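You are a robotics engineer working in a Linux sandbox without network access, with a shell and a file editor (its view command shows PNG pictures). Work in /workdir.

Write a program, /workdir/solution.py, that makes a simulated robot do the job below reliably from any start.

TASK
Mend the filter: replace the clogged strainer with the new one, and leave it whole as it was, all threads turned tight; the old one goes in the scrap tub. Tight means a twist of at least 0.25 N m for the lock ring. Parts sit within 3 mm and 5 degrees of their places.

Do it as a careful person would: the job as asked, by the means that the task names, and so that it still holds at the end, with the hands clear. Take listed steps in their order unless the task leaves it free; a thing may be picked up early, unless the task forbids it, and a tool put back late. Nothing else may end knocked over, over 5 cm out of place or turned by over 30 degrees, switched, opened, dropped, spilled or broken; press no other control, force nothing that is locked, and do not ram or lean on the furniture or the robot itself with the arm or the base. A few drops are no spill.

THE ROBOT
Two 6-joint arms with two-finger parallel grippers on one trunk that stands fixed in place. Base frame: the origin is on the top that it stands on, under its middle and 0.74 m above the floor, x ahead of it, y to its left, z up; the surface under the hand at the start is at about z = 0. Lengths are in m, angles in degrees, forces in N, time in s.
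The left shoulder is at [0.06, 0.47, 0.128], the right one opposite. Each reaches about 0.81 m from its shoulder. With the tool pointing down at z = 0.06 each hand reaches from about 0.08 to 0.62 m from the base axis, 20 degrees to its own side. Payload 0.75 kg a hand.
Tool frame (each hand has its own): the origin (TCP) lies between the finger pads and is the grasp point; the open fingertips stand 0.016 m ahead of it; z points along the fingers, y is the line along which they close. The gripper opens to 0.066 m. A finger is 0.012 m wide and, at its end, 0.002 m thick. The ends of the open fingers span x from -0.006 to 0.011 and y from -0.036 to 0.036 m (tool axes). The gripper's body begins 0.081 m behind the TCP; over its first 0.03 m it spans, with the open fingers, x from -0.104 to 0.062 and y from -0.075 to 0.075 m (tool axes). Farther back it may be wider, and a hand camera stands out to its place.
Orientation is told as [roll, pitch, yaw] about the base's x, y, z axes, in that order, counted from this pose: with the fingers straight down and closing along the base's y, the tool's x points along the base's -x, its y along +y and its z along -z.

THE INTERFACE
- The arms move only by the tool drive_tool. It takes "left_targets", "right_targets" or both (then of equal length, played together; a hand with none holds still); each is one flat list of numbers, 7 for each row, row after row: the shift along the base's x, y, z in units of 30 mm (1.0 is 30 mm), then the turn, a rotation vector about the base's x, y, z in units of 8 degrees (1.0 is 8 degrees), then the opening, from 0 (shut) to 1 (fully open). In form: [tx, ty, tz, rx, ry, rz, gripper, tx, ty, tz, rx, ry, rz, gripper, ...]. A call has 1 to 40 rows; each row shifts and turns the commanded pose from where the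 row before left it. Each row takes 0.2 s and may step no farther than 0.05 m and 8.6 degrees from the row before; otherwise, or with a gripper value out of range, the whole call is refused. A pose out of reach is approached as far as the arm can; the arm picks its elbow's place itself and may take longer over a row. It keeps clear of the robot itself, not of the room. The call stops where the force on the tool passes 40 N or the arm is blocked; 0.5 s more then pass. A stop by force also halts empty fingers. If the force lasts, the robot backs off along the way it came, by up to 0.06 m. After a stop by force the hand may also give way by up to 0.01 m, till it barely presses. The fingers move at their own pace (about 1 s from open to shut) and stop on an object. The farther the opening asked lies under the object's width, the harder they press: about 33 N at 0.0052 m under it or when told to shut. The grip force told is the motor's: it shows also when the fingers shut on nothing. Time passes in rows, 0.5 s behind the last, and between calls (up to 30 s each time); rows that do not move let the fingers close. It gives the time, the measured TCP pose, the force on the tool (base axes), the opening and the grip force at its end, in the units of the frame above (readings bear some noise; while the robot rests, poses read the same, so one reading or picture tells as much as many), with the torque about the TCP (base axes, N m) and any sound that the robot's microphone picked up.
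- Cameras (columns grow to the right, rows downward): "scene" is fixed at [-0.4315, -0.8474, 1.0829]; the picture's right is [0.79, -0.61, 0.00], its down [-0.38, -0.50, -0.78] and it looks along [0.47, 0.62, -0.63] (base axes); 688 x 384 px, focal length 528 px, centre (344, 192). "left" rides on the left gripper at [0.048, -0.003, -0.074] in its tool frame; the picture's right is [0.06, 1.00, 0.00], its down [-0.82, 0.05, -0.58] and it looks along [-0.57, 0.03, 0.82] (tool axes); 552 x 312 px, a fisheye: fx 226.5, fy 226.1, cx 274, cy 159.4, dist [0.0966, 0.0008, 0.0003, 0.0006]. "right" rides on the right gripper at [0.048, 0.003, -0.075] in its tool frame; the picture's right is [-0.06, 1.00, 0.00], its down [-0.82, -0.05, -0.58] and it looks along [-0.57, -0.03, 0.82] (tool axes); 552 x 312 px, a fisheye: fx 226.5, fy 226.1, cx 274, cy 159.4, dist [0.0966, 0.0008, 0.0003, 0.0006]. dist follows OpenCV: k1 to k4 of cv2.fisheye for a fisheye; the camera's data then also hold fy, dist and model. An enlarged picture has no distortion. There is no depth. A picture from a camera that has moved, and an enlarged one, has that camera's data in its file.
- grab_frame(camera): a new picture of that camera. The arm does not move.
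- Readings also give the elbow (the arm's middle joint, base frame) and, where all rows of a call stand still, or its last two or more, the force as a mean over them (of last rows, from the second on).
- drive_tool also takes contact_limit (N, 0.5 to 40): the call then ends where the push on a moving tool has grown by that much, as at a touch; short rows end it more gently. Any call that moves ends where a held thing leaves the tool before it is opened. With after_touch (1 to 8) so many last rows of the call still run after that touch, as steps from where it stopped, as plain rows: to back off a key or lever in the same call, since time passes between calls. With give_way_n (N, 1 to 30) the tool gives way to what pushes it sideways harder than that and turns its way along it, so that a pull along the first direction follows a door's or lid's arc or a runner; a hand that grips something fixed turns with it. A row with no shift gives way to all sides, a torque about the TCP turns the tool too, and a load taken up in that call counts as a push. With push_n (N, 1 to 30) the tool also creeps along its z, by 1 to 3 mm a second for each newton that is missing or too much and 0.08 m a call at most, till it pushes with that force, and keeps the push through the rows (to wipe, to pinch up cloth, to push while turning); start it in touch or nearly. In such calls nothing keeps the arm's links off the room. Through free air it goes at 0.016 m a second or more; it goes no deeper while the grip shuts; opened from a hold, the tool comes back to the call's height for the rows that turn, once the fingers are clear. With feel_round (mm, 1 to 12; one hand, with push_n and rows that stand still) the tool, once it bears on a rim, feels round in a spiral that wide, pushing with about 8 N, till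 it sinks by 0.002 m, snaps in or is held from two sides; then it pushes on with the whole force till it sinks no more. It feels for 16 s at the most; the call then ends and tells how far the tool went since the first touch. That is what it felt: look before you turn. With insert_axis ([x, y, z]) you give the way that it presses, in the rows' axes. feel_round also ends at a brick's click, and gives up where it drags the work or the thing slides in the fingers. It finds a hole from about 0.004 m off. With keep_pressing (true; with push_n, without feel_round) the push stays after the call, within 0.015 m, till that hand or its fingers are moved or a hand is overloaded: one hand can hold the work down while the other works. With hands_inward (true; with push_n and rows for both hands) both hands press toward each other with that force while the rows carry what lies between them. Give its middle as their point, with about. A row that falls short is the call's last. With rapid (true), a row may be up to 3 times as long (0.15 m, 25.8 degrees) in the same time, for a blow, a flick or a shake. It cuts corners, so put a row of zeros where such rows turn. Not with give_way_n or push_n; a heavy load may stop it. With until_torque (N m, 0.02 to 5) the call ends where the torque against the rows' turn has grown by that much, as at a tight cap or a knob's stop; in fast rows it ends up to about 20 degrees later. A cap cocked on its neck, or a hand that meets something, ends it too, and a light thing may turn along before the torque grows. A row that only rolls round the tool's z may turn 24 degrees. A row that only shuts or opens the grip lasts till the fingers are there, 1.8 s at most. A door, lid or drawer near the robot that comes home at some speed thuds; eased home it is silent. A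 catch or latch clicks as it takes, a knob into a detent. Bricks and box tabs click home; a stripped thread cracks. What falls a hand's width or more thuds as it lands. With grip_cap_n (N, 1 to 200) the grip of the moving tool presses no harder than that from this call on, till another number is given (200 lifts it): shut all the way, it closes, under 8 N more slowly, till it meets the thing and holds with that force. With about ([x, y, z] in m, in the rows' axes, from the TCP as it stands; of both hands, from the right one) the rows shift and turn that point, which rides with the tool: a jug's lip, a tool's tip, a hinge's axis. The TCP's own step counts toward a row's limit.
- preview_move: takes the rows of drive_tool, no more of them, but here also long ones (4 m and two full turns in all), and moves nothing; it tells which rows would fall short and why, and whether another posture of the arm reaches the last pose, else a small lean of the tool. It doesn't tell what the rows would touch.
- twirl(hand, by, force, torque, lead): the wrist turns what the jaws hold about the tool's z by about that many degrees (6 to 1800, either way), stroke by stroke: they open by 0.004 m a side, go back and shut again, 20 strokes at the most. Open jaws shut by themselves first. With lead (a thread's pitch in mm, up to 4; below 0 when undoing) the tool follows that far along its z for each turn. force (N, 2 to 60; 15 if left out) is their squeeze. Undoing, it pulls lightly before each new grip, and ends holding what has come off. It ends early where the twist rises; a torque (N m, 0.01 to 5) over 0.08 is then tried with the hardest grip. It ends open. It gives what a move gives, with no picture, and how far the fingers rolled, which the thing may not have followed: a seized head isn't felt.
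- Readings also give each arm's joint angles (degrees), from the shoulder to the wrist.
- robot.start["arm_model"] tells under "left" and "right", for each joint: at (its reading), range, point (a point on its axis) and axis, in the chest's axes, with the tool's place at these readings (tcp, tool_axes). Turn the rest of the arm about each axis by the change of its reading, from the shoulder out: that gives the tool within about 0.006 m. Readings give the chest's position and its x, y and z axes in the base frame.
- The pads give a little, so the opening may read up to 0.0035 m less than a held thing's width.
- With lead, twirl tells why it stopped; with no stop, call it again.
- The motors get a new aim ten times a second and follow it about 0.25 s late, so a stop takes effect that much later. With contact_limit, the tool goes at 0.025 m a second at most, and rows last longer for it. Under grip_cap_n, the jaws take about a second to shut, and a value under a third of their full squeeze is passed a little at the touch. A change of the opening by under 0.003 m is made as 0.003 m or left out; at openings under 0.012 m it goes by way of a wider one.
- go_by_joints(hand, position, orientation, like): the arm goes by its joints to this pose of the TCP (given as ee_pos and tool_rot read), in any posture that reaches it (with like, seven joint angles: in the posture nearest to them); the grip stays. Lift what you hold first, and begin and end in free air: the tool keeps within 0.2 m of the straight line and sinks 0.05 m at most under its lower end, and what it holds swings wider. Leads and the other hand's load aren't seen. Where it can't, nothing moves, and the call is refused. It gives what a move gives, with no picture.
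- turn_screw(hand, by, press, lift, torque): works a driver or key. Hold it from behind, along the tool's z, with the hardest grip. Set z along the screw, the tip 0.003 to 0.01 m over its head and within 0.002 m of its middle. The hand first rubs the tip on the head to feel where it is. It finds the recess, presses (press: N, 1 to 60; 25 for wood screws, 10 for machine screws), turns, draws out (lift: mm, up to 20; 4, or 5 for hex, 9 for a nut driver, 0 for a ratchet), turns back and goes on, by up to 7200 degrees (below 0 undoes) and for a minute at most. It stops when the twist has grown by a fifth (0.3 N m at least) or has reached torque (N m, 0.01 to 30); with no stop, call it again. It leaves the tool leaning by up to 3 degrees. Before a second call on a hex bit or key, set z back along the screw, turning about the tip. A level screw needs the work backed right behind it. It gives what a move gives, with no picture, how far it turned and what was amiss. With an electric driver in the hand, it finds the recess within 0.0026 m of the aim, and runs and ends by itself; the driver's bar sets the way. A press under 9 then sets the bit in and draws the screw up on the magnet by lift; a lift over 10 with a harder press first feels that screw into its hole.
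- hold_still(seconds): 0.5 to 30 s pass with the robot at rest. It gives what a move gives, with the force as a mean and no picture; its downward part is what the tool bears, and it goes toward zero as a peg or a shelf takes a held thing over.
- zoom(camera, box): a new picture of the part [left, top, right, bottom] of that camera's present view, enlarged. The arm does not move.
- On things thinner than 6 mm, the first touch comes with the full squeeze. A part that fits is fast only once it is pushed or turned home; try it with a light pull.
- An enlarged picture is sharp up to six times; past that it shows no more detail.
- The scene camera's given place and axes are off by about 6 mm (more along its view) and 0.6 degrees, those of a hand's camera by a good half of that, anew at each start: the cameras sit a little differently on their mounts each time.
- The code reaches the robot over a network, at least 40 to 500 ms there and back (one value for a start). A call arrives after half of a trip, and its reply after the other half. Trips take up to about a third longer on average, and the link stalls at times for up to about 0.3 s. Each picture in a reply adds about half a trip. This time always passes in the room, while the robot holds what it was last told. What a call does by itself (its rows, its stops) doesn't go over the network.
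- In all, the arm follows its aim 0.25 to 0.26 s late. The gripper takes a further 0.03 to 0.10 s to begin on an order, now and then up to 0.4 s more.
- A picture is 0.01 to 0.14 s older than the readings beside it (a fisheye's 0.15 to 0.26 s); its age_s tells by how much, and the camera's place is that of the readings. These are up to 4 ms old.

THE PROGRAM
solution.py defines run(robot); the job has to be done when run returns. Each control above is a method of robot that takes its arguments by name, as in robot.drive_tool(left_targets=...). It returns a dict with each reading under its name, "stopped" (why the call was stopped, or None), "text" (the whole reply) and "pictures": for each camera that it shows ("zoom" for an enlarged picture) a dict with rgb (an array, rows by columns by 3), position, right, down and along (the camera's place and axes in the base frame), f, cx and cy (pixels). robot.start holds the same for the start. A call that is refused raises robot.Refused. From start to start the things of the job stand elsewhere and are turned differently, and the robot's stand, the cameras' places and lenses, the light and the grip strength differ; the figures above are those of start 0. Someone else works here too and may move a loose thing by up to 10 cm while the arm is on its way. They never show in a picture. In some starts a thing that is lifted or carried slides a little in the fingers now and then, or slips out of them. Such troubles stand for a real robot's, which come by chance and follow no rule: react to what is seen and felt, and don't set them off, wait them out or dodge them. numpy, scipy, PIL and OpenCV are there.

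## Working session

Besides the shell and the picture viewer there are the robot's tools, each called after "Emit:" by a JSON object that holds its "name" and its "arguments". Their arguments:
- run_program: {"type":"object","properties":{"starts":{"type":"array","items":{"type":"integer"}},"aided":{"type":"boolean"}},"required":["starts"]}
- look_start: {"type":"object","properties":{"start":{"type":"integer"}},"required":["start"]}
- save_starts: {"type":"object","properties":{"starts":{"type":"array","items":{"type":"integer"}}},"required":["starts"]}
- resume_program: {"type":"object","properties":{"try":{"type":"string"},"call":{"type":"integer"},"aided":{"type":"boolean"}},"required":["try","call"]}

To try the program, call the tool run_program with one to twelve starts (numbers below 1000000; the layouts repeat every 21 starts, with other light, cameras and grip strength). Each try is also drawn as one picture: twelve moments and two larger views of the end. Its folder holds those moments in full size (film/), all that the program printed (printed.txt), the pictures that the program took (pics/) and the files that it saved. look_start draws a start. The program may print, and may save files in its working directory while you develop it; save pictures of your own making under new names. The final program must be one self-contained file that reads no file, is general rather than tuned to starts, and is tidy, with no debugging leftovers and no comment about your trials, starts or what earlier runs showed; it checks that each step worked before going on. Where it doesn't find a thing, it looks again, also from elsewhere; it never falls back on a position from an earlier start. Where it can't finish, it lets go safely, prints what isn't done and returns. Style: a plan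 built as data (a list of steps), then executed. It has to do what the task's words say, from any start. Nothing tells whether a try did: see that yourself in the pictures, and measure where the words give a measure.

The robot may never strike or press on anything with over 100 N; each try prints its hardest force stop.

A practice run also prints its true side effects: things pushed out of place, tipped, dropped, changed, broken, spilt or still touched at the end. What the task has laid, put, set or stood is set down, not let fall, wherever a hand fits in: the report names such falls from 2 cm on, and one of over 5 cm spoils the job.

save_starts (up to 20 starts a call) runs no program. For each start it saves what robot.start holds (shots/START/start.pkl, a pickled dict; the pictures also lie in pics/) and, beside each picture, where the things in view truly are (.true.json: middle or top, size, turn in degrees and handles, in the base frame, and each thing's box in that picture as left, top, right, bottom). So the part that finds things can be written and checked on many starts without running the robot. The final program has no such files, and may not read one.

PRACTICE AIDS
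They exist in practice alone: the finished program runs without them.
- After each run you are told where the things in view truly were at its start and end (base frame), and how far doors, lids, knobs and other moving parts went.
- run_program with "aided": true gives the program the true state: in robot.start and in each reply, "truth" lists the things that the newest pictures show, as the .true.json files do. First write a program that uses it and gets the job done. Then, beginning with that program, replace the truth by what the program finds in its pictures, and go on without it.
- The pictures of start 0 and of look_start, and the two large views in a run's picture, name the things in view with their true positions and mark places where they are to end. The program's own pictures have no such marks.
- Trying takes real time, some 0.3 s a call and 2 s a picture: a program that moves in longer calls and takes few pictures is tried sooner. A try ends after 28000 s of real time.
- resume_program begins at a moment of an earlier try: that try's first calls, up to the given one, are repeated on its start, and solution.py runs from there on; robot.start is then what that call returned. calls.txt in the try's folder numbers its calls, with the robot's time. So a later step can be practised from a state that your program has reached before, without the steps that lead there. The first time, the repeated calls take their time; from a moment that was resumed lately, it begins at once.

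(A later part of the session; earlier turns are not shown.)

```bash
cd /workdir; cat src/3sight.py src/4arm.py
```

```text
# --------------------------------------------------------------------------------------- sight

WORK_AREA = np.array([(-0.1, -0.56), (0.58, 0.5)])
UNSURE = 0.4


class Thing:
    """Solids with an uncertain pose, on the table or riding on another thing or a hand."""

    def __init__(self, belief, name, solids):
        self.belief, self.name, self.solids = belief, name, solids
        self.parent, self.base, self.tail = None, np.eye(4), np.eye(4)
        self.box = np.vstack([solid.box for solid in solids])
        self.cloud = np.vstack([solid.cloud for solid in solids])

    def put(self, pose, spread, parent=None, pivot=0.0):
        """Expect it at this pose in the parent's frame; it may tilt about the pivot's height."""
        self.parent, self.base = parent, pose @ frame(UP * pivot)
        self.tail = frame(-UP * pivot)
        self.belief.reset(self.name, spread)

    def spin(self, angle):
        self.tail = self.tail @ frame(turn=UP * angle)

    def pose(self, mean=None):
        own = self.base @ self.belief.offset(self.name, mean) @ self.tail
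        return self.parent.pose(mean) @ own if self.parent else own

    def point(self, height=0.0):
        return carry(self.pose(), UP * height)

    def lineage(self):
        return [self] + (self.parent.lineage() if self.parent else [])

    def unknowns(self):
        return [self.name] + (self.parent.unknowns() if self.parent else [])


class View:
    """A picture with its lens; points and rays are in the camera's frame."""

    def __init__(self, picture):
        self.rgb = picture["rgb"]
        self.image = cv2.GaussianBlur(self.rgb.astype(np.float32), (0, 0), 1.0)
        self.size = np.array(self.rgb.shape[1::-1])
        self.focal = np.array([picture["f"], picture.get("fy", picture["f"])])
        self.centre = np.array([picture["cx"], picture["cy"]])
        self.bend = picture["dist"] if picture.get("model") == "fisheye" else None
        axes = np.array([picture["right"], picture["down"], picture["along"]]).T
        self.told = frame(picture["position"], Rotation.from_matrix(axes).as_rotvec())

    def stretch(self, angle):
        return 1 + sum(k * angle ** (2 * i + 2) for i, k in enumerate(self.bend))

    def pixels(self, points):
        if self.bend is None:
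            return points[:, :2] / np.maximum(points[:, 2:], 1e-3) * self.focal + self.centre
        angle = np.arctan2(length(points[:, None, :2]), points[:, 2:])
        return unit(points[:, :2]) * angle * self.stretch(angle) * self.focal + self.centre

    def rays(self, pixels):
        plane = (np.asarray(pixels, float) - self.centre) / self.focal
        if self.bend is None:
            return unit(np.c_[plane, np.ones(len(plane))])
        angle = radius = length(plane[:, None])
        for _ in range(10):
            angle = radius / self.stretch(angle)
        return np.c_[unit(plane) * np.sin(angle), np.cos(angle)]

    def paints(self):
        """The nearest paint of each pixel, with the table's wood as the measure of the light."""
        middle = self.image[:130, 170:380].reshape(-1, 3)
        red, green, blue = middle.T
        wood = middle[(red > 1.1 * blue) & (blue > 0.4 * green) & (green > 50)]
        light = PAINT_COLOURS[0] / np.median(wood, axis=0) if len(wood) > 500 else 1.0
        shade = np.array([[1, -1, 0], [0, -0.6, 0.6], [0.07, 0.07, 0.07]]).T
        found, known = (np.log(rgb + 12) @ shade for rgb in (self.image * light, PAINT_COLOURS))
        return (found @ known.T - (known ** 2).sum(1) / 2).argmax(2)


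def first_hits(solids, rays):
    """For each ray: the distance to the nearest solid, which solid, which face, which paint."""
    far = np.full(len(rays), np.inf)
    solid, face, paint = np.full(len(rays), -1), np.zeros(len(rays), int), np.zeros(len(rays), int)
    for index, (shape, pose) in enumerate(solids):
        middle = carry(pose, shape.box.mean(0))
        radius = length(shape.box - shape.box.mean(0)).max()
        near = np.flatnonzero(middle @ middle - (rays @ middle) ** 2 < radius ** 2)
        if len(near):
            distance, which = shape.hit(inverse(pose)[:3, 3], rays[near] @ pose[:3, :3])
            nearer = distance < far[near]
            near, which = near[nearer], which[nearer]
            far[near], solid[near] = distance[nearer], index
            face[near], paint[near] = which, shape.paints[which]
    return far, solid, face, paint


class Outline:
    """The edges that some things should show in a view, and how the picture bears them out."""

    def __init__(self, view, camera, things, others, mean):
        self.view = view
        solids, found = [], []
        for owner, thing in enumerate(things + others):
            pose = inverse(camera) @ thing.pose(mean)
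            for shape in thing.solids:
                if owner < len(things):
                    far = length(carry(pose, shape.box.mean(0)))
                    points, tangents = shape.edges(inverse(pose)[:3, 3], 7 * far / view.focal[0])
                    seen = carry(pose, points)
                    pixels = view.pixels(seen)
                    along = view.pixels(carry(pose, points + 1e-4 * tangents)) - pixels
                    shown = (seen[:, 2] > 0.02) & ((pixels > 4) & (pixels < view.size - 5)).all(1)
                    found.append([column[shown] for column in (
                        points, pixels, unit(along[:, ::-1] * [1, -1]), length(seen),
                        np.full(len(points), owner), np.full(len(points), len(solids)))])
                solids.append((shape, pose))
        points, pixels, normals, distance, owners, own = map(np.concatenate, zip(*found))
        rays = view.rays(np.vstack([pixels - 1.2 * normals, pixels + 1.2 * normals, pixels]))
        far, solid, face, paint = (column.reshape(3, -1) for column in first_hits(solids, rays))
        shown = ((far[2] > distance - 1.2 * MM) & (solid[:2] == own).any(0)
                 & ((solid[0] != solid[1]) | (face[0] != face[1])))
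        self.points, self.pixels, self.normals = points[shown], pixels[shown], normals[shown]
        self.owners = owners[shown]
        contrast = PAINT_COLOURS[paint[1][shown]] - PAINT_COLOURS[paint[0][shown]]
        self.strong = length(contrast) > 60
        self.contrast = unit(contrast)

    def across(self, camera, things, mean):
        """Where the edge points fall along their normals under another estimate."""
        poses = np.array([inverse(camera) @ thing.pose(mean) for thing in things])[self.owners]
        seen = np.einsum("nij,nj->ni", poses[:, :3, :3], self.points) + poses[:, :3, 3]
        return (self.view.pixels(seen) * self.normals).sum(1)

    def matches(self, reach):
        """How far off each edge is found along its normal, and how clear it is (0 to 1)."""
        steps = np.arange(-reach - 1, reach + 1.01, 0.5)
        grid = (self.pixels[:, None] + steps[:, None] * self.normals[:, None]).astype(np.float32)
        strip = cv2.remap(self.view.image, grid[..., 0], grid[..., 1], cv2.INTER_LINEAR,
                          borderMode=cv2.BORDER_REPLICATE)
        slope, steps = (strip[:, 4:] - strip[:, :-4]) / 2, steps[2:-2]
        size, signed = length(slope), (slope * self.contrast[:, None]).sum(2)
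        edge = np.where(self.strong[:, None], 0.7 * signed + 0.3 * size, 0.7 * size)
        left, middle, right = edge[:, :-2], edge[:, 1:-1], edge[:, 2:]
        peak, steps = (middle >= left) & (middle > right), steps[1:-1]
        merit = peak * np.sqrt(np.clip(middle, 0, 40)) / (1 + (steps / (0.7 * reach)) ** 2)
        best = np.arange(len(merit)), merit.argmax(1)
        bend = np.minimum(left[best] - 2 * middle[best] + right[best], -1e-6)
        fine = 0.25 * np.clip((left[best] - right[best]) / bend, -1, 1)
        return steps[best[1]] + fine, peak[best] * np.clip((middle[best] - 2) / 8, 0, 1)

    def best_shift(self, reach):
        """The shift of the whole outline that lays it on the most edges."""
        image = cv2.GaussianBlur(self.view.image, (0, 0), 1.5)
        slopes = [np.pad(cv2.Sobel(image, -1, *order, scale=1 / 8), ((reach,), (reach,), (0,)))
                  for order in ((1, 0), (0, 1))]
        votes = np.zeros((reach + 1, reach + 1), np.float32)
        for i in range(0, len(self.pixels), max(1, len(self.pixels) // 250)):
            u, v = np.round(self.pixels[i]).astype(int)
            window = np.s_[v:v + 2 * reach + 1:2, u:u + 2 * reach + 1:2]
            slope = slopes[0][window] * self.normals[i, 0] + slopes[1][window] * self.normals[i, 1]
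            edge = slope @ self.contrast[i] if self.strong[i] else length(slope) / 2
            votes += np.clip(edge, 0, 10)
        row, column = np.unravel_index(cv2.GaussianBlur(votes, (0, 0), 1).argmax(), votes.shape)
        return 2.0 * np.array([column, row]) - reach

    def support(self):
        """The share of the outline that the picture shows where it is expected."""
        if len(self.pixels) < 15:
            return 0.0
        off, clear = self.matches(3)
        return np.average((np.abs(off) < 1.5) & (clear > 0.2), weights=0.25 + self.strong)


def fit(belief, view, arm, things, others, good, tries):
    """Lay the things' outlines on the picture; the belief takes the result if it is good."""
    slots = belief.free(arm.camera_unknowns() + [n for thing in things for n in thing.unknowns()])
    prior, spread = belief.mean[slots], belief.cov[np.ix_(slots, slots)]
    firmness = np.linalg.inv(spread)

    def with_values(values):
        mean = belief.mean.copy()
        mean[slots] = values
        return mean

    def outline_at(values):
        mean = with_values(values)
        return Outline(view, arm.camera(mean), things, others, mean)

    def across(outline, values):
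        mean = with_values(values)
        return outline.across(arm.camera(mean), things, mean)

    def refine(values, search):
        for reach in ((0, 14, 10) if search else ()) + (7, 5, 3, 3, 2):
            outline = outline_at(values)
            if len(outline.pixels) < 15:
                return 0.0, 0.0, values, spread
            here = across(outline, values)
            slope = np.array([across(outline, values + 1e-3 * step) - here
                              for step in np.eye(len(slots))]).T / 1e-3
            if reach:
                off, clear = outline.matches(reach)
            else:
                doubt = np.sqrt(((slope @ spread) * slope).sum(1).mean())
                off = outline.normals @ outline.best_shift(int(np.clip(3.5 * doubt, 12, 160)))
            change = np.zeros(len(slots))
            for _ in range(5):
                weight = (clear / (1 + ((off - slope @ change) / (0.35 * reach)) ** 2) ** 2 / reach ** 2
                          if reach else np.full(len(off), 1e-2))
                normal = (slope.T * weight) @ slope + firmness
                change = np.linalg.solve(normal, slope.T @ (weight * off) + firmness @ (prior - values))
            values = values + change
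        support = outline_at(values).support()
        surprise = (values - prior) @ firmness @ (values - prior)
        return support - 0.002 * surprise, support, values, np.linalg.inv(normal)

    draws = np.random.default_rng(0).multivariate_normal(prior, spread, tries)
    results = []
    for values, search in [(prior, False), (prior, True)] + [(draw, True) for draw in draws]:
        results.append(refine(values, search))
        merit, support, values, cov = max(results, key=lambda result: result[0])
        if merit > good + 0.15 and len(results) > 1:
            break
    if merit > good:
        belief.condition(slots, values, cov)
    return merit



def painted_share(view, near, paints):
    """For each pixel, how much it counts as having one of the paints; what is near hides it."""
    pixels = np.mgrid[2:view.size[0]:4, 2:view.size[1]:4].T
    rays = view.rays(pixels.reshape(-1, 2))
    hidden = (np.isfinite(first_hits(near, rays)[0]) | (rays[:, 2] < 0.55)).reshape(pixels.shape[:2])
    hidden = cv2.resize(cv2.dilate(hidden.astype(np.uint8), np.ones((3, 3))), tuple(view.size)) > 0
    painted = np.isin(view.paints(), [PAINT_NAMES.index(paint) for paint in paints]) & ~hidden
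    _, patches, sizes, _ = cv2.connectedComponentsWithStats((~painted).astype(np.uint8), connectivity=4)
    painted |= sizes[patches, cv2.CC_STAT_AREA] < 2500
    return cv2.GaussianBlur(np.where(hidden, UNSURE, painted), (0, 0), 1.5)


def guesses(view, camera, painted, solid, rests):
    """Poses at which the solid fills a painted patch, with other paints around it; best first."""
    chosen = np.argwhere(painted[::2, ::2] > 0.6)[:, ::-1] * 2
    rays = view.rays(chosen) @ camera[:3, :3].T
    floor = camera[:3, 3] - rays * camera[2, 3] / np.minimum(rays[:, 2:], -1e-3)
    rays = rays[((floor[:, :2] > WORK_AREA[0]) & (floor[:, :2] < WORK_AREA[1])).all(1) & (rays[:, 2] < -0.55)]
    rays = rays[::len(rays) // 1500 + 1]
    middle, half = solid.box.mean(0), np.ptp(solid.box, axis=0) / 2
    inside = middle + half * list(product(*[np.linspace(-0.92, 0.92, 5) if size > 40 * MM
                                            else (-0.6, 0, 0.6) for size in half]))
    square = np.array([step[:2] / np.abs(step).max() for step in map(level, np.arange(24) * 15 * DEG)])
    found = []
    for rest in rests if len(rays) else ():
        centre = carry(rest, middle)
        around = middle + square @ np.diag(half + 7 * MM)[np.abs(rest[2, :3]) < 0.7]
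        places = camera[:3, 3] + rays * (centre[2] - camera[2, 3]) / rays[:, 2:]
        spots = places[:, None] + carry(rest, np.vstack([inside, around])) - centre
        pixels = view.pixels(carry(inverse(camera), spots.reshape(-1, 3))).astype(np.float32)
        share = cv2.remap(painted, pixels.reshape(len(places), -1, 2), None, cv2.INTER_LINEAR,
                          borderValue=UNSURE)
        score = share[:, :len(inside)].mean(1) - share[:, len(inside):].mean(1)
        found += [(score[i], places[i], moved(rest, places[i] - centre)) for i in np.argsort(-score)[:60]]
    kept = []
    for score, place, pose in sorted(found, key=lambda guess: -guess[0]):
        if score > 0.3 and all(length(place - other) > half.max() or upright(pose) != upright(rival)
                               for other, rival in kept):
            kept.append((place, pose))
    return [pose for _, pose in kept]

# ---------------------------------------------------------------------------------------- arms

JOINTS = [0, 1, 3, 4, 5, 6]
FULL_OPENING = 0.066
SERVO_SAG = np.array([0, 0.15, 0.11, 0.1, 0.15, 0]) * DEG
SERVO_PLAY = np.array([0.25, 0.45, 0.42, 0.08, 0.08, 0.25]) * DEG


def eased(steps):
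    """Shares of a way, slow at both ends and no more than 1 / steps apart on average."""
    shares = np.linspace(0, 1, int(1.25 * steps) + 2)[1:]
    return shares - 0.4 * np.sin(2 * np.pi * shares) / (2 * np.pi)


class Finger:
    """A finger as the hand's camera sees it."""

    def __init__(self, arm, side):
        self.arm, self.side, self.solids = arm, side, FINGERS[side]

    def pose(self, mean=None):
        return self.arm.pose(mean) @ frame((0, self.side * self.arm.opening / 2, 0))

    def unknowns(self):
        return self.arm.unknowns()


class Arm:
    """An arm's kinematics, the errors of its readings, and moves that allow for soft joints."""

    def __init__(self, robot, belief, side):
        self.robot, self.belief, self.side = robot, belief, side
        model, chest = robot.start["arm_model"][side], np.array(robot.start["chest position"])
        self.home = np.array(model["at"])[JOINTS] * DEG
        self.limits = np.array(model["range"])[JOINTS] * DEG
        self.pivots = np.array(model["point"])[JOINTS] + chest
        self.axes = unit(np.array(model["axis"])[JOINTS])
        self.rest = frame(model["tcp"] + chest,
                          Rotation.from_matrix(np.array(model["tool_axes"]).T).as_rotvec())
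        self.shoulder = self.pivots[1]
        tool, axes, pivots = self.chain(np.zeros(6))
        self.upper_arm, self.forearm = pivots[2] - pivots[1], length(pivots[4] - pivots[2])
        self.wrist, self.sense = length(tool[:3, 3] - pivots[4]), np.sign(axes[0, 2])
        belief.reset(side + " joints", np.array([1.2, 1.2, 1.5, 2.5, 2.5, 2.5]) * DEG)
        belief.reset(side + " give", np.array([0, 0.1, 0.15, 0, 0.5, 0]) * DEG)
        belief.reset(side + " slack", doubt(0.5, 0.5, 0.5, 0.3, 0.3, 0.3))
        belief.reset(side + " mount", doubt(2.3, 2.3, 4.2, 0.3, 0.3, 0.3))
        self.fingers = [Finger(self, 1), Finger(self, -1)]
        self.told, self.known = None, {}
        self.read(robot.start)
        self.lens = View(robot.start["pictures"][side])
        self.mount = inverse(self.told) @ self.lens.told
        self.grip, self.play = 1.0, SERVO_PLAY.copy()
        self.resync()

    # Kinematics

    def chain(self, angles):
        """The tool's pose and the joints' axes and pivots at these angles."""
        link, axes, pivots = np.eye(4), np.zeros((6, 3)), np.zeros((6, 3))
        for i, angle in enumerate(angles - self.home):
            axes[i], pivots[i] = link[:3, :3] @ self.axes[i], carry(link, self.pivots[i])
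            joint = frame(turn=self.axes[i] * angle)
            joint[:3, 3] = self.pivots[i] - joint[:3, :3] @ self.pivots[i]
            link = link @ joint
        return link @ self.rest, axes, pivots

    def solve(self, pose, angles):
        """The joint angles for a pose, nearest to the given ones, and whether they reach it."""
        for _ in range(30):
            tool, axes, pivots = self.chain(angles)
            error = gap(tool, pose)
            if np.abs(error).max() < 2e-5:
                break
            jacobian = np.vstack([np.cross(axes, tool[:3, 3] - pivots).T, axes.T])
            step = np.linalg.solve(jacobian.T @ jacobian + 1e-5 * np.eye(6), jacobian.T @ error)
            angles = np.clip(angles + step * min(1, 0.4 / np.abs(step).max()), *self.limits.T)
        return angles, np.abs(error).max() < 5e-4

    def posture(self, pose):
        """The joint angles for a pose with the elbow up and the forearm rolled least, or None."""
        wrist = carry(pose, -UP * self.wrist) - self.shoulder
        upper, fore, span = length(self.upper_arm), self.forearm, length(wrist)
        if not 0.12 < span < upper + fore - 0.006:
            return None
        slope = np.arctan2(length(wrist[:2]), wrist[2])
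        first = slope - np.arccos((span ** 2 + upper ** 2 - fore ** 2) / (2 * span * upper))
        second = slope + np.arccos((span ** 2 + fore ** 2 - upper ** 2) / (2 * span * fore))
        first -= np.arctan2(self.upper_arm[0], self.upper_arm[2])
        left = inverse(frame(turn=UP * heading(wrist)) @ frame(turn=(0, second, 0))) @ pose
        roll = wrapped(2 * heading(left[:3, 2])) / 2
        left = frame(turn=-UP * roll) @ left
        angles = np.array([heading(wrist), first, second - first, roll,
                           np.arctan2(left[0, 2], left[2, 2]), np.arctan2(left[1, 0], left[1, 1])])
        angles[[0, 3, 5]] *= self.sense
        free = (angles > self.limits[:, 0] + 8 * DEG) & (angles < self.limits[:, 1] - 8 * DEG)
        return angles if free.all() else None

    def awkwardness(self, pose):
        """A cost for a pose that twists the wrist or lies near a stretched or singular posture."""
        angles = self.posture(pose)
        if angles is None:
            return np.inf
        _, _, elbow, roll, pitch, spin = angles / DEG
        outreach = length((carry(pose, -UP * self.wrist) - self.shoulder)[:2])
        return ((roll / 40) ** 2 + (spin / 90) ** 2 + max(0, (55 - elbow) / 12) ** 2
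                + max(0, (15 - abs(pitch)) / 10) ** 2 + max(0, (0.16 - outreach) / 0.03) ** 2)

    def load(self, angles):
        """The torque of the arm's own weight on each joint."""
        tool, axes, pivots = self.chain(angles)
        masses = [(2, 0.8, pivots[1] + pivots[2]), (3, 0.8, pivots[2] + pivots[4]),
                  (6, 1.1, pivots[4] + tool[:3, 3])]
        return sum((np.arange(6) < joints) * (np.cross(ends / 2 - pivots, -9.81 * mass * UP) * axes).sum(1)
                   for joints, mass, ends in masses)

    def stretch(self, start, end):
        """The length of a move between two postures, turns counted as ways."""
        shift = length(self.chain(end)[0][:3, 3] - self.chain(start)[0][:3, 3])
        return max(shift, np.abs(end - start).max() / (220 * DEG))

    def bearing(self, point):
        return heading(point - self.shoulder)

    # Where the hand truly is

    def read(self, reply):
        before = self.told
        turn = Rotation.from_euler("xyz", reply[self.side + "_tool_rot"], degrees=True)
        self.told = frame(reply[self.side + "_ee_pos"], turn.as_rotvec()) @ TOOL_DOWN
        self.angles = self.solve(self.told, np.array(reply[self.side + "_joint angles"])[JOINTS] * DEG)[0]
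        self.weight, self.known = self.load(self.angles), {}
        self.opening = reply[self.side + "_opening"]
        self.force = np.array(reply.get(self.side + "_mean force", reply[self.side + "_force"]))
        self.torque = np.array(reply[self.side + "_ft_torque"])
        if before is not None:
            way = length(gap(before, self.told) * [1, 1, 1, 0.15, 0.15, 0.15])
            self.belief.fade(self.side + " slack", np.exp(-way / 0.1))

    def misreading(self, weight, mean=None):
        value = self.belief.value
        return value(self.side + " joints", mean) + value(self.side + " give", mean) * weight

    def pose(self, mean=None):
        error = self.misreading(self.weight, mean)
        key = error.tobytes()
            self.known[key] = self.chain(self.angles + error)[0]
        return self.known[key] @ self.belief.offset(self.side + " slack", mean)

    def lineage(self):
        return [self]

    def unknowns(self):
        return [self.side + name for name in (" joints", " give", " slack")]

    def camera(self, mean=None):
        return self.pose(mean) @ self.mount @ self.belief.offset(self.side + " mount", mean)

    def camera_unknowns(self):
        return self.unknowns() + [self.side + " mount"]

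    def readings_for(self, pose, angles):
        """The joint readings at which the hand truly has this pose, and whether it can."""
        error = self.misreading(self.load(angles))
        true, reached = self.solve(pose @ inverse(self.belief.offset(self.side + " slack")), angles + error)
        return true - self.misreading(self.load(true - error)), reached

    # Moves

    def resync(self):
        """Take the motors' aim to be where it just holds the arm."""
        self.strain, self.drift = np.zeros(6), np.zeros(6)
        self.aim = self.chain(self.angles - SERVO_SAG * self.weight)[0]

    def call(self, control, **arguments):
        reply = getattr(self.robot, control)(**arguments)
        self.read(reply)
        return reply

    def check(self, stop):
        if stop:
            raise Trouble(f"the {self.side} arm was stopped: {stop}")

    def drive(self, waypoints, free=True, grip=None, rest=1, **options):
        """Lead the joints through readings, each pulled through its friction; returns the stop."""
        self.grip = self.grip if grip is None else grip
        rows, before = [], self.angles
        for angles in waypoints:
            self.strain = np.clip(self.strain + 12 * (angles - before), -self.play, self.play)
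            centre, before = angles + self.strain, angles
            aim = self.chain(centre - SERVO_SAG * self.load(angles) - self.drift)[0]
            step = gap(self.aim, aim)
            parts = int(max(length(step[:3]) / 0.048, length(step[3:]) / (8.4 * DEG))) + 1
            rows += [[*step[:3] / 0.03 / parts, *step[3:] / (8 * DEG) / parts, self.grip]] * parts
            self.aim = aim
        rows += [[0] * 6 + [self.grip]] * rest
        for first in range(0, len(rows), 40):
            targets = [float(value) for row in rows[first:first + 40] for value in row]
            reply = self.call("drive_tool", **{self.side + "_targets": targets}, **options)
            if reply["stopped"]:
                self.resync()
                return reply["stopped"]
        if waypoints:
            strain = centre - self.angles
            self.strain = np.clip(strain, -self.play, self.play)
            if free:
                self.drift = self.drift + self.strain - strain
        return None

    def line(self, start, end, angles, speed):
        """Joint readings along a straight line, eased at both ends; the wrist rolls the way it can."""
        shift, tip = end[:3, 3] - start[:3, 3], swing(start[:3, 2], end[:3, 2])
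        roll = heading((inverse(moved(start, turn=tip)) @ end)[:3, 0])
        for roll in (roll, roll - np.sign(roll) * 2 * np.pi):
            waypoints = [angles]
            for share in eased(max(length(shift), np.hypot(length(tip), roll) / (220 * DEG)) / speed):
                pose = moved(start, share * shift, share * tip) @ frame(turn=UP * share * roll)
                readings, reached = self.readings_for(pose, waypoints[-1])
                if not reached:
                    break
                waypoints.append(readings)
            else:
                return waypoints[1:]
        raise Trouble(f"the {self.side} arm cannot reach there")

    def route(self, poses, speed=0.03):
        waypoints = [self.angles]
        for start, end in zip([self.pose(), *poses], poses):
            waypoints += self.line(start, end, waypoints[-1], speed)
        return waypoints[1:]

    def go(self, *poses, speed=0.03, **options):
        self.check(self.drive(self.route(poses, speed), **options))

    def settle(self, pose, tip=(0, 0, 0), within=0.6 * MM, tries=6):
        """Nudge the joints till a point that rides on the hand is where the pose has it."""
        for _ in range(tries):
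            miss = length(carry(pose, tip) - carry(self.pose(), tip))
            if miss < within and length(gap(self.pose(), pose)[3:]) < 0.6 * DEG:
                return
            before = self.angles
            wanted = self.readings_for(pose, before)[0] - before
            wanted[np.abs(wanted) < np.array([0.04, 0.04, 0.05, 0.08, 0.08, 0.3]) * DEG] = 0
            turning = (wanted != 0) & (np.sign(wanted) * self.strain < 0.5 * self.play)
            self.strain = np.where(wanted != 0, np.sign(wanted) * self.play, self.strain)
            self.check(self.drive([before + wanted * 0.5, before + wanted]))
            short = (wanted - (self.angles - before)) * np.sign(wanted)
            stuck = (wanted != 0) & (np.abs(self.angles - before) < 0.25 * np.abs(wanted))
            more = np.clip(0.35 * short * turning + 0.15 * SERVO_PLAY * stuck, -0.3 * self.play, 0.4 * self.play)
            more = np.clip(self.play + more, 0.3 * SERVO_PLAY, 4 * SERVO_PLAY) - self.play
            self.play = self.play + more
            self.strain, self.drift = (x + more * np.sign(wanted) for x in (self.strain, self.drift))

    def set_fingers(self, opening, **options):
        self.drive([], grip=min(1.0, opening / FULL_OPENING), **options)
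```

```bash
cd /workdir; cat src/5cell.py src/6job.py
```

```text
# ------------------------------------------------------------------------------- the workplace

BETWEEN_FINGERS = [150, 20, 400, 160]
LOOKOUTS = {
    "left": [(0.20, 0.21, -65), (0.15, 0.28, -70), (0.22, 0.09, -65), (0.10, 0.14, -85)],
    "right": [(0.25, -0.25, 55), (0.14, -0.27, 70), (0.30, -0.11, 55), (0.10, -0.15, 80),
              (0.42, -0.25, 35), (0.32, -0.40, 15)],
}
ROOM = 25 * MM
NUDGE = doubt(0.7, 0.7, 0.7, 0.4, 0.4, 0.4)
LYING = doubt(5, 25, 25, 8, 3)

# How to search for a thing: (solid, its height, its paints) for each sign of it, the poses it
# may rest in, their spread when upright, and in how many turns it looks alike.
Search = namedtuple("Search", "signs rests spread turns", defaults=[1])


def lookout(x, y, facing):
    return tool_pose((x, y, 0.3), facing * DEG, -15 * DEG)


class Cell:
    """Both arms and all that is known of the things around them."""

    def __init__(self, robot):
        self.robot, self.belief = robot, Belief()
        self.arms = {side: Arm(robot, self.belief, side) for side in ("left", "right")}
        self.things, self.searches, self.missing, self.unseen = {}, {}, set(), set()

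    def add(self, name, solids, parent=None, place=(0, 0, 0), spread=doubt(0), search=None):
        thing = self.things[name] = Thing(self.belief, name, solids)
        thing.put(frame(np.array(place) * MM), spread, self.things.get(parent))
        if search:
            self.searches[thing] = search
            if not parent:
                self.missing.add(thing)
        return thing

    def other(self, arm):
        return next(other for other in self.arms.values() if other is not arm)

    def present(self):
        return [thing for thing in self.things.values() if not self.missing & set(thing.lineage())]

    def family(self, head):
        """The thing or hand's riders, after the thing itself."""
        riders = [thing for thing in self.present() if head in thing.lineage()[1:]]
        return [head] * isinstance(head, Thing) + riders

    # Looking

    def picture(self, arm, points=None):
        """An enlarged picture of the hand's camera, round the points or between the fingers."""
        box = BETWEEN_FINGERS
        if points is not None:
            pixels = arm.lens.pixels(carry(inverse(arm.camera()), points))
            low = np.clip(pixels.min(0) - 8, 0, arm.lens.size - 40)
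            box = [int(x) for x in (*low, *np.clip(pixels.max(0) + 8, low + 40, arm.lens.size))]
        return View(self.robot.zoom(camera=arm.side, box=box)["pictures"]["zoom"])

    def outlines(self, *heads):
        return np.vstack([carry(thing.pose(), thing.cloud) for head in heads
                          for thing in self.family(head) if thing not in self.unseen])

    def match(self, arm, view, things, good, tries=3):
        """How well the view shows the things; above `good`, what is known of them is updated."""
        things = [thing for thing in things if thing not in self.unseen]
        others = self.present() + arm.fingers + self.other(arm).fingers
        others = [thing for thing in others if thing not in things and thing not in self.unseen]
        return fit(self.belief, view, arm, things, others, good, tries)

    def look(self, arm, *heads, good=0.5):
        """Whether one new picture shows each of these things about where it is thought to be."""
        view, seen = self.picture(arm, self.outlines(*heads)), []
        for head in heads:
            self.belief.loosen(head.name, NUDGE)
            seen.append(self.match(arm, view, self.family(head), good) > good)
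        return all(seen)

    def spot(self, arm, thing):
        """Search the hand's present view for a thing."""
        view = View(self.robot.grab_frame(camera=arm.side)["pictures"][arm.side])
        camera, search = arm.camera(), self.searches[thing]
        near = [(solid, inverse(camera) @ own.pose())
                for own in arm.fingers + self.family(arm) for solid in own.solids]
        self.missing.discard(thing)
        for solid, height, paints in search.signs:
            rests = [rest @ frame(UP * height) for rest in search.rests]
            for pose in guesses(view, camera, painted_share(view, near, paints), solid, rests)[:4]:
                before = self.belief.mean.copy(), self.belief.cov.copy()
                if self.confirm(arm, thing, pose @ frame(-UP * height)):
                    return True
                self.belief.mean, self.belief.cov = before
        self.missing.add(thing)
        return False

    def confirm(self, arm, thing, pose):
        """Whether a close picture shows the thing near this pose; its riders tell how it is turned."""
        search, riders = self.searches[thing], self.family(thing)[1:]
        thing.put(pose, search.spread if upright(pose) else LYING, pivot=thing.box[:, 2].mean())
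        points = self.outlines(thing)
        view = self.picture(arm, np.vstack([points + 12 * MM, points - 12 * MM]))
        if search.turns > 1:
            if self.match(arm, view, [thing], 0.6) < 0.6:
                return False
            merits = []
            for _ in range(search.turns):
                merits.append(self.match(arm, view, riders, np.inf, 0))
                thing.spin(2 * np.pi / search.turns)
            thing.spin(2 * np.pi / search.turns * np.argmax(merits))
            if max(merits) < sorted(merits)[-2] + 0.08:
                return False
        return self.match(arm, view, [thing] + riders, 0.58) > 0.58

    def find(self, arm, thing):
        """Search from where the hand is, then from one lookout after another."""
        if self.spot(arm, thing):
            return
        for searcher in (arm, self.other(arm)):
            for place in LOOKOUTS[searcher.side]:
                self.travel(searcher, lookout(*place))
                if self.spot(searcher, thing):
                    return
            self.travel(searcher, lookout(*LOOKOUTS[searcher.side][0]))
        raise Trouble(f"the {thing.name} is nowhere to be seen")

    # Keeping clear

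    def obstacles(self, arm, spared=()):
        """The solids of each thing in a hand's way, with the base frame in that thing's frame."""
        other = self.other(arm)
        things = [thing for thing in self.present() + other.fingers
                  if thing not in spared and thing not in self.family(arm)]
        return [(thing.solids, inverse(thing.pose())) for thing in things] + [(HAND, inverse(other.pose()))]

    def load_cloud(self, arm):
        held = self.family(arm)
        return carry(inverse(arm.pose()), self.outlines(held[0])) if held else np.zeros((0, 3))

    def travel(self, arm, pose, speed=0.03):
        """Go to a pose joint by joint, raising the arm on the way as far as things require."""
        goal = arm.posture(pose)
        if goal is None:
            raise Trouble(f"the {arm.side} arm cannot reach there")
        start = arm.angles + arm.misreading(arm.weight)
        cloud = np.vstack([hand_cloud(arm.opening), self.load_cloud(arm)])
        obstacles, plans = self.obstacles(arm), []
        for rises in sorted(product((0, 7, 14, 26), repeat=2), key=sum):
            corners = [start, start - RAISE * rises[0], goal - RAISE * rises[1], goal]
            path = [first + share * (last - first) for first, last in zip(corners, corners[1:])
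                    for share in eased(arm.stretch(first, last) / speed) if (first != last).any()]
            gaps = np.array([clearances(carry(arm.chain(angles)[0], cloud), obstacles)
                             for angles in [start] + path])
            wanted = np.minimum(gaps[[0, -1]].min(0), ROOM)
            squeeze = (wanted - gaps.min(0)).max()
            cost = ((ROOM - gaps).clip(0) ** 2).sum() * 1e4 + (squeeze > 3 * MM) * 1e4 * squeeze
            plans.append((cost + 0.1 * sum(rises), (gaps.min(0) < np.minimum(wanted - 3 * MM, 0)).any(), path))
            if min(plans, key=lambda plan: plan[0])[0] < 0.1 * sum(rises) + 0.7:
                break
        _, blocked, path = min(plans, key=lambda plan: plan[0])
        if blocked:
            raise Trouble(f"the {arm.side} hand has no free way")
        path = [angles - arm.misreading(arm.load(angles)) for angles in path]
        arm.check(arm.drive(path))


RAISE = np.array([0, 1, 0, 0, 0, 0]) * DEG


def hand_cloud(opening):
    fingers = [solid.cloud + (0, side * opening / 2, 0) for side in FINGERS for solid in FINGERS[side]]
    return np.vstack([solid.cloud for solid in HAND] + fingers)


def clearances(points, obstacles):
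    """The least distance from the points to the table and to each obstacle, up to ROOM."""
    gaps = [min(ROOM, points[:, 2].min())]
    for solids, base in obstacles:
        own, least = carry(base, points), ROOM
        for solid in solids:
            near = own[((own > solid.box.min(0) - ROOM) & (own < solid.box.max(0) + ROOM)).all(1)]
            least = solid.distance(near).min(initial=least)
        gaps.append(least)
    return np.array(gaps)


# ------------------------------------------------------------------------------------- the job

PAD = np.array([2.7, 0, 8]) * MM
STANDOFF = 55 * MM
HOVER = 12 * MM
SPINS = [frame(turn=UP * angle * DEG) for angle in range(0, 360, 15)]
IN_HAND = doubt(2, 0.4, 2, 1, 3)
LID_HEIGHT = 116.2 * MM
RING_TIGHT, RING_FREE, RING_HANGING = 101.8 * MM, 110.8 * MM, -14.1 * MM
PITCH = 3 * MM

# How a part is held: its width there, the heights at which the pads may lie, the squeeze in N.
Grip = namedtuple("Grip", "width heights force")
# Where a part goes: the holder, the part's possible poses in the holder's frame, how far it
# must rise to come free, and by how much its middle may be off.
Seat = namedtuple("Seat", "holder poses depth slack")


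def flat(span, height=0.0):
    return [frame(UP * height, UP * angle * DEG) for angle in range(0, span, 6)]


def on_side(span, height, dip=0.0):
    return [pose @ frame(turn=(0, 90 * DEG + dip, 0)) for pose in flat(span, height)]


def furnish(cell):
    """Tell the cell what things there are, how they fit together and how to search for them."""
    upright, loose = doubt(25, 25), doubt(0.8, 0.8, 1, 0.7, 0.7)
    cell.add("trunk", [TRUNK])
    cell.add("canister", [CANISTER], search=Search(
        [(KNOB, LID_HEIGHT, ["red"]), (CANISTER, 0, ["black", "hole"])], [np.eye(4)], upright))
    cell.add("valves", [VALVES], "canister")
    cell.add("board", [PLATE], search=Search(
        [(PLATE, 0, ["slate", "black", "bore", "hole"])], flat(90), doubt(25, 25, 0, 0, 0, 6), 4))
    cell.add("wide socket", [WIDE_SOCKET], "board", (58.3, 58.5, 0))
    cell.add("narrow socket", [NARROW_SOCKET], "board", (60, -60, 0))
    cell.add("stub", [STUB], "board", (-56, 52.5, 0))
    cell.add("tub", [TUB_FLOOR, *TUB_WALLS], search=Search(
        [(TUB_MOUTH, 0, ["yellow"])], flat(180), doubt(25, 25, 0, 0, 0, 6)))
    strainer_rests = [frame(UP * 6 * MM)] + on_side(180, 19 * MM)
    cell.add("new strainer", [NEW_STRAINER], search=Search(
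        [(NEW_STRAINER, 0, ["white", "mesh", "grey"])], strainer_rests, doubt(25, 25, 4)))
    cell.add("old strainer", [OLD_STRAINER], "canister", (0, 0, 12), loose, Search(
        [(OLD_STRAINER, 0, ["dirt"])], strainer_rests, doubt(25, 25, 4)))
    cell.add("sheath", [SHEATH], "canister", (0, 0, 40), loose, Search(
        [(SHEATH, 0, ["black", "hole"])], on_side(360, 11 * MM, -4 * DEG), upright))
    cell.add("lid", [LID], "canister", (0, 0, 116.2), doubt(0.2, 0.2, 0.2), Search(
        [(KNOB, 0, ["red"])], on_side(360, 28 * MM), upright))
    cell.add("ring", [RING], "lid", (0, 0, -14.4), doubt(0.2, 0.2, 0.5))
    cell.add("magnet", [KNOB, ROD], "lid", spread=doubt(0, 0, 0.3))
    cell.unseen = {cell.things["trunk"], cell.things["valves"]}


def grasp_pose(height, lean):
    """The tool in a part's frame, its pads at this height of the part's axis."""
    return tool_pose(UP * height, 0.0, lean * DEG) @ frame(-PAD)


def backed(tool, way=STANDOFF):
    return tool @ frame(-UP * way)


def end_for_end(part):
    return frame(UP * part.box[:, 2].max(), (0, np.pi, 0))


GRIPS = {
    "lid": Grip(43 * MM, [31 * MM], 20),
    "sheath": Grip(24.5 * MM, [107 * MM], 15),
    "old strainer": Grip(36.7 * MM, [115 * MM], 18),
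    "new strainer": Grip(36.7 * MM, [115 * MM], 18),
}
LEANS = {25: 0.0, 35: 0.3, 15: 0.3, 5: 1.0, 75: 1.0, 85: 1.2, 65: 1.5, 50: 2.0}
TUB_POSES = [frame(UP * 25 * MM, UP * angle) @ frame(turn=(0, 90 * DEG, 0)) @ frame(-UP * 66 * MM)
             for angle in (0, np.pi)]
SEATS = {
    ("lid", "canister"): Seat("canister", [frame(UP * LID_HEIGHT)], 100 * MM, 3 * MM),
    ("sheath", "canister"): Seat("canister", [frame(UP * 40 * MM)], 92 * MM, 3 * MM),
    ("old strainer", "canister"): Seat("canister", [frame(UP * 12 * MM)], 104 * MM, 3 * MM),
    ("new strainer", "canister"): Seat("canister", [frame(UP * 12 * MM)], 104 * MM, 3 * MM),
    ("lid", "narrow socket"): Seat("narrow socket", [frame(UP * 75.2 * MM)], 45 * MM, 8 * MM),
    ("sheath", "wide socket"): Seat("wide socket", [frame(UP * 9 * MM)], 45 * MM, 8 * MM),
    ("old strainer", "tub"): Seat("tub", TUB_POSES, 50 * MM, 45 * MM),
}


class Job:
    """The actions that the plan is made of; each one looks before it acts and checks afterwards."""

    def __init__(self, robot):
        self.cell = Cell(robot)
        furnish(self.cell)
        self.things, self.left, self.right = self.cell.things, *self.cell.arms.values()
        self.canister, self.ring = self.things["canister"], self.things["ring"]
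        self.seats = {name: SEATS[name, "canister"] for name in ("lid", "sheath", "old strainer")}

    def survey(self, side, *names):
        arm = self.cell.arms[side]
        for place in LOOKOUTS[side]:
            self.cell.travel(arm, lookout(*place))
            if self.cell.match(arm, self.cell.picture(arm), arm.fingers, 0.7, 8) > 0.7:
                break
        else:
            raise Trouble(f"the {side} camera does not show its own fingers")
        for name in names:
            self.cell.find(arm, self.things[name])

    # Choosing how to hold

    def station(self, arm, grasp, poses, depth, opening, part, holder=None):
        """The cost and the pose of the handiest way round to have a held part at one of the poses."""
        options = []
        for pose in poses:
            for spin in SPINS:
                tool = pose @ spin @ grasp
                stops = [backed(tool), tool, moved(tool, UP * depth)]
                options.append((max(arm.awkwardness(stop) for stop in stops), pose @ spin, stops))
        hand, load = hand_cloud(opening), carry(inverse(part.pose()), self.cell.outlines(part))
        own = self.cell.family(part)
        fitting = own + (self.cell.family(holder) + holder.lineage() if holder else [])
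        around_hand, around_load = self.cell.obstacles(arm, own), self.cell.obstacles(arm, fitting)
        best = np.inf, None
        for cost, pose, (off, on, up) in sorted(options, key=lambda option: option[0]):
            if cost >= best[0]:
                break
            hands = np.vstack([carry(tool, hand) for tool in (off, backed(on, STANDOFF / 2), on, up)])
            gaps = clearances(hands, around_hand)
            if holder:
                loads = np.vstack([carry(pose, load) + UP * rise for rise in (0, depth / 2, depth)])
                gaps = np.r_[gaps, clearances(loads, around_load)[1:]]
            cost += (((ROOM - gaps) / (10 * MM)) ** 2).sum() if gaps.min() > 0.5 * MM else np.inf
            best = min(best, (cost, pose), key=lambda option: option[0])
        return best

    def seat_station(self, arm, grasp, part, seat):
        holder = self.things[seat.holder]
        poses = [holder.pose() @ pose @ frame() for pose in seat.poses]
        poses = [moved(pose, UP * RELEASE) for pose in poses]
        opening = GRIPS[part.name].width + PLAY
        return self.station(arm, grasp, poses, seat.depth + HOVER, opening, part, holder)

    def depth_of(self, part):
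        """How far a part must rise from where it is to be free."""
        seat = self.seats.get(part.name)
        return seat.depth + HOVER if seat else 50 * MM

    def choose_grasp(self, arm, part, seat):
        """The tool in the part's frame that suits best both where the part is and where it goes."""
        grip, best = GRIPS[part.name], (np.inf, None, None)
        ends = [np.eye(4)] + [end_for_end(part)] * (part.name.endswith("strainer") and not upright(part.pose()))
        for (lean, cost), height in product(LEANS.items(), grip.heights):
            grasp = grasp_pose(height, lean)
            if cost < best[0]:
                cost += self.seat_station(arm, grasp, part, seat)[0]
            for end in ends if cost < best[0] else ():
                more, pose = self.station(arm, grasp, [part.pose() @ end], self.depth_of(part),
                                          grip.width + PLAY, part)
                if cost + more < best[0]:
                    best = cost + more, inverse(part.pose()) @ pose @ grasp, grasp
        if best[1] is None:
            raise Trouble(f"no way to hold the {part.name}")
        return best[1:]

    # Taking hold

    def expect(self, arm, *things):
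        """Look at things close by; one that is not where it should be is searched for."""
        for thing in things:
            if not self.cell.look(arm, thing):
                self.cell.find(arm, thing)
                raise Trouble(f"the {thing.name} had moved")

    def reach(self, arm, thing, grasp, opening):
        """Bring the open fingers round a thing, to a pose in its frame."""
        head = thing.lineage()[-1]
        self.cell.travel(arm, backed(thing.pose() @ grasp))
        arm.set_fingers(opening)
        self.expect(arm, head)
        for way in (STANDOFF, 25 * MM, 0.0):
            if way < STANDOFF or length(gap(arm.pose(), backed(thing.pose() @ grasp))[:3]) > 5 * MM:
                arm.go(backed(thing.pose() @ grasp, way), speed=0.015)
                self.expect(arm, head)
            if way < STANDOFF:
                arm.settle(backed(thing.pose() @ grasp, way), PAD, within=1 * MM, tries=3)

    def clasp(self, arm, width, force):
        arm.set_fingers(0.0, grip_cap_n=force)
        if not -4 * MM < arm.opening - width < 2.5 * MM:
            raise Trouble(f"the {arm.side} fingers did not close on a width of {width / MM:.0f} mm")

    def let_go(self, arm, opening):
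        arm.set_fingers(opening)
        arm.go(backed(arm.pose()), speed=0.015)

    def take(self, arm, part, seat):
        """Pick a part up and lift it clear."""
        grip, depth = GRIPS[part.name], self.depth_of(part)
        in_part, in_turned_part = self.choose_grasp(arm, part, seat)
        self.reach(arm, part, in_part, grip.width + PLAY)
        self.clasp(arm, grip.width, grip.force)
        held = inverse(arm.pose()) @ part.pose() @ in_part @ inverse(in_turned_part)
        height = carry(in_turned_part, PAD)[2]
        axis, middle = held[:3, 2], carry(held, UP * height) * (1, 0, 1)
        flat_in_hand = moved(frame(middle) @ frame(turn=Rotation.from_matrix(held[:3, :3]).as_rotvec()),
                             turn=swing(axis, unit(axis * (1, 0, 1))))
        part.put(flat_in_hand @ frame(-UP * height), IN_HAND, arm, height)
        self.seats[part.name] = None
        start = arm.pose()
        arm.go(moved(start, UP * 15 * MM), speed=0.008, free=False)
        if part.name == "lid":
            self.ring.put(frame(UP * RING_HANGING), doubt(0.3, 0.3, 0.5), part)
        arm.go(moved(start, UP * depth), speed=0.015, free=False)

    # Setting down

    def watch(self, arm, part, holder):
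        """Measure a held part and what it goes into, from the other hand too at the canister."""
        self.cell.belief.loosen(part.name, IN_HAND / 3)
        self.cell.look(arm, part, holder)
        if holder is self.canister:
            self.cell.look(self.cell.other(arm), holder, part)

    def set_down(self, arm, part, seat):
        holder = self.things[seat.holder]
        head = holder.lineage()[-1]
        pose = self.seat_station(arm, inverse(part.pose()) @ arm.pose(), part, seat)[1]
        if pose is None:
            raise Trouble(f"no way to bring the {part.name} to the {holder.name}")
        seated = inverse(holder.pose()) @ moved(pose, -UP * RELEASE)

        def tool_at(rise):
            return moved(holder.pose() @ seated, UP * rise) @ inverse(part.pose()) @ arm.pose()

        tip = UP * self.cell.outlines(part).dot(part.pose()[:3, 2]).min() - UP * part.point().dot(part.pose()[:3, 2])
        self.cell.travel(arm, tool_at(seat.depth + HOVER + 5 * MM))
        self.cell.belief.loosen(part.name, IN_HAND)
        self.watch(arm, part, head)
        for rise in (seat.depth + 5 * MM, seat.depth - 8 * MM, 22 * MM, RELEASE):
            free = rise > seat.depth
            arm.go(tool_at(rise), speed=0.01, free=free)
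            for _ in range(3 if free else 1):
                self.watch(arm, part, head)
                state(arm, f"rise {rise / MM:.0f}", tool_at(rise))
                arm.settle(tool_at(rise), carry(inverse(arm.pose()) @ part.pose(), tip), 1 * MM, 3 if free else 1)
        arm.set_fingers(GRIPS[part.name].width + PLAY)
        part.put(seated, doubt(1, 1, 1.5, 1, 1) if upright(seated) else LYING / 3, holder, part.box[:, 2].mean())
        self.seats[part.name] = seat
        if part.name == "lid" and holder is self.canister:
            self.ring.put(frame(UP * (RING_FREE - LID_HEIGHT)), doubt(0.5, 0.5, 2), part)
        arm.go(backed(arm.pose()), speed=0.015)
        self.expect(arm, head)

    def move(self, side, name, holder):
        arm, part, seat = self.cell.arms[side], self.things[name], SEATS[name, holder]
        if part.parent is not arm:
            from_canister = part.parent is self.canister
            self.take(arm, part, seat)
            if from_canister and arm is self.right:
                self.watch(arm, part, self.canister)
        self.set_down(arm, part, seat)

    def stand_by(self, side):
        """Bring a hand to where its camera has a side view of the canister's mouth."""
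        arm, mouth = self.cell.arms[side], self.canister.point(0.17)
        facing = arm.bearing(mouth)
        self.cell.travel(arm, tool_pose(mouth - 0.11 * level(facing), facing, 70 * DEG))
        arm.set_fingers(FULL_OPENING)
        self.expect(arm, self.canister)

    def withdraw(self, side):
        self.cell.travel(self.cell.arms[side], lookout(*LOOKOUTS[side][0]))

    # The lock ring

    def hold_canister(self):
        arm, grasp = self.right, grasp_pose(83 * MM, 85) @ frame(UP * 2 * MM)
        body = Thing(self.cell.belief, "body", [CANISTER])
        body.pose = self.canister.pose
        pose = self.station(arm, grasp, [self.canister.pose()], 0.0, FULL_OPENING, self.canister)[1]
        if pose is None:
            raise Trouble("no room to hold the canister")
        self.reach(arm, self.canister, inverse(self.canister.pose()) @ pose @ grasp, FULL_OPENING)
        self.clasp(arm, 57.6 * MM, 200)

    def ring_height(self):
        return (inverse(self.canister.pose()) @ self.ring.pose())[2, 3]

    def over_ring(self, facing, rise=0.0):
        return tool_pose(self.canister.point(self.ring_height() + 22 * MM + rise), facing)

    def stroke_ends(self):
        """Two facings between which the turning hand keeps its camera off the holding hand."""
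        clockwise = heading(-self.right.pose()[:3, 2]) + 48 * DEG
        return clockwise, min(clockwise + 140 * DEG, self.left.bearing(self.canister.point()) + 155 * DEG)

    def straddle_ring(self, facing):
        grasp = inverse(self.canister.pose()) @ self.over_ring(facing)
        self.reach(self.left, self.canister, grasp, FULL_OPENING)

    def stroke(self, start, end, speed=0.03, **options):
        """Grip the ring facing one way, turn it to face another and let go; returns any stop."""
        arm = self.left
        arm.go(self.over_ring(start))
        self.cell.belief.loosen("ring", doubt(0, 0, 1))
        self.expect(arm, self.canister)
        arm.settle(self.over_ring(start), within=1 * MM, tries=2)
        self.clasp(arm, 58.7 * MM, 200)
        state(arm, "gripped", self.over_ring(start))
        goal = moved(arm.pose(), UP * PITCH * (end - start) / (2 * np.pi)) @ frame(turn=-UP * (end - start))
        stop = arm.drive(arm.route([goal], speed), free=False, **options)
        state(arm, f"turned, ring {self.ring_height() / MM:.1f}", goal)
        arm.set_fingers(FULL_OPENING)
        return stop

    def undo_ring(self):
        self.hold_canister()
        low, high = self.stroke_ends()
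        self.straddle_ring(low)
        turned = 0.0
        while turned < 3.7 * 2 * np.pi:
            self.left.check(self.stroke(low, high))
            turned += high - low
        self.left.go(self.over_ring(low))
        self.let_go(self.left, FULL_OPENING)
        self.let_go(self.right, FULL_OPENING)

    def tighten_ring(self):
        self.hold_canister()
        low, high = self.stroke_ends()
        self.straddle_ring(low)
        for _ in range(14):
            if self.stroke(high, low, 0.015, until_torque=0.45):
                break
        self.left.go(self.over_ring(low))
        self.let_go(self.left, FULL_OPENING)
        self.let_go(self.right, FULL_OPENING)


RELEASE = 2 * MM
PLAY = 18 * MM

PLAN = [
    ("find the board and the new strainer", Job.survey, "right", "board", "new strainer"),
    ("find the filter and the tub", Job.survey, "left", "canister", "tub"),
    ("undo the lock ring", Job.undo_ring),
    ("watch the canister's mouth", Job.stand_by, "left"),
    ("park the lid with its ring and magnet", Job.move, "right", "lid", "narrow socket"),
    ("park the sheath", Job.move, "right", "sheath", "wide socket"),
    ("lay the clogged strainer in the tub", Job.move, "left", "old strainer", "tub"),
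    ("watch the canister's mouth", Job.stand_by, "left"),
    ("put the new strainer in", Job.move, "right", "new strainer", "canister"),
    ("put the sheath back", Job.move, "right", "sheath", "canister"),
    ("put the lid back", Job.move, "right", "lid", "canister"),
    ("tighten the lock ring", Job.tighten_ring),
    ("clear the left hand", Job.withdraw, "left"),
    ("clear the right hand", Job.withdraw, "right"),
]
```

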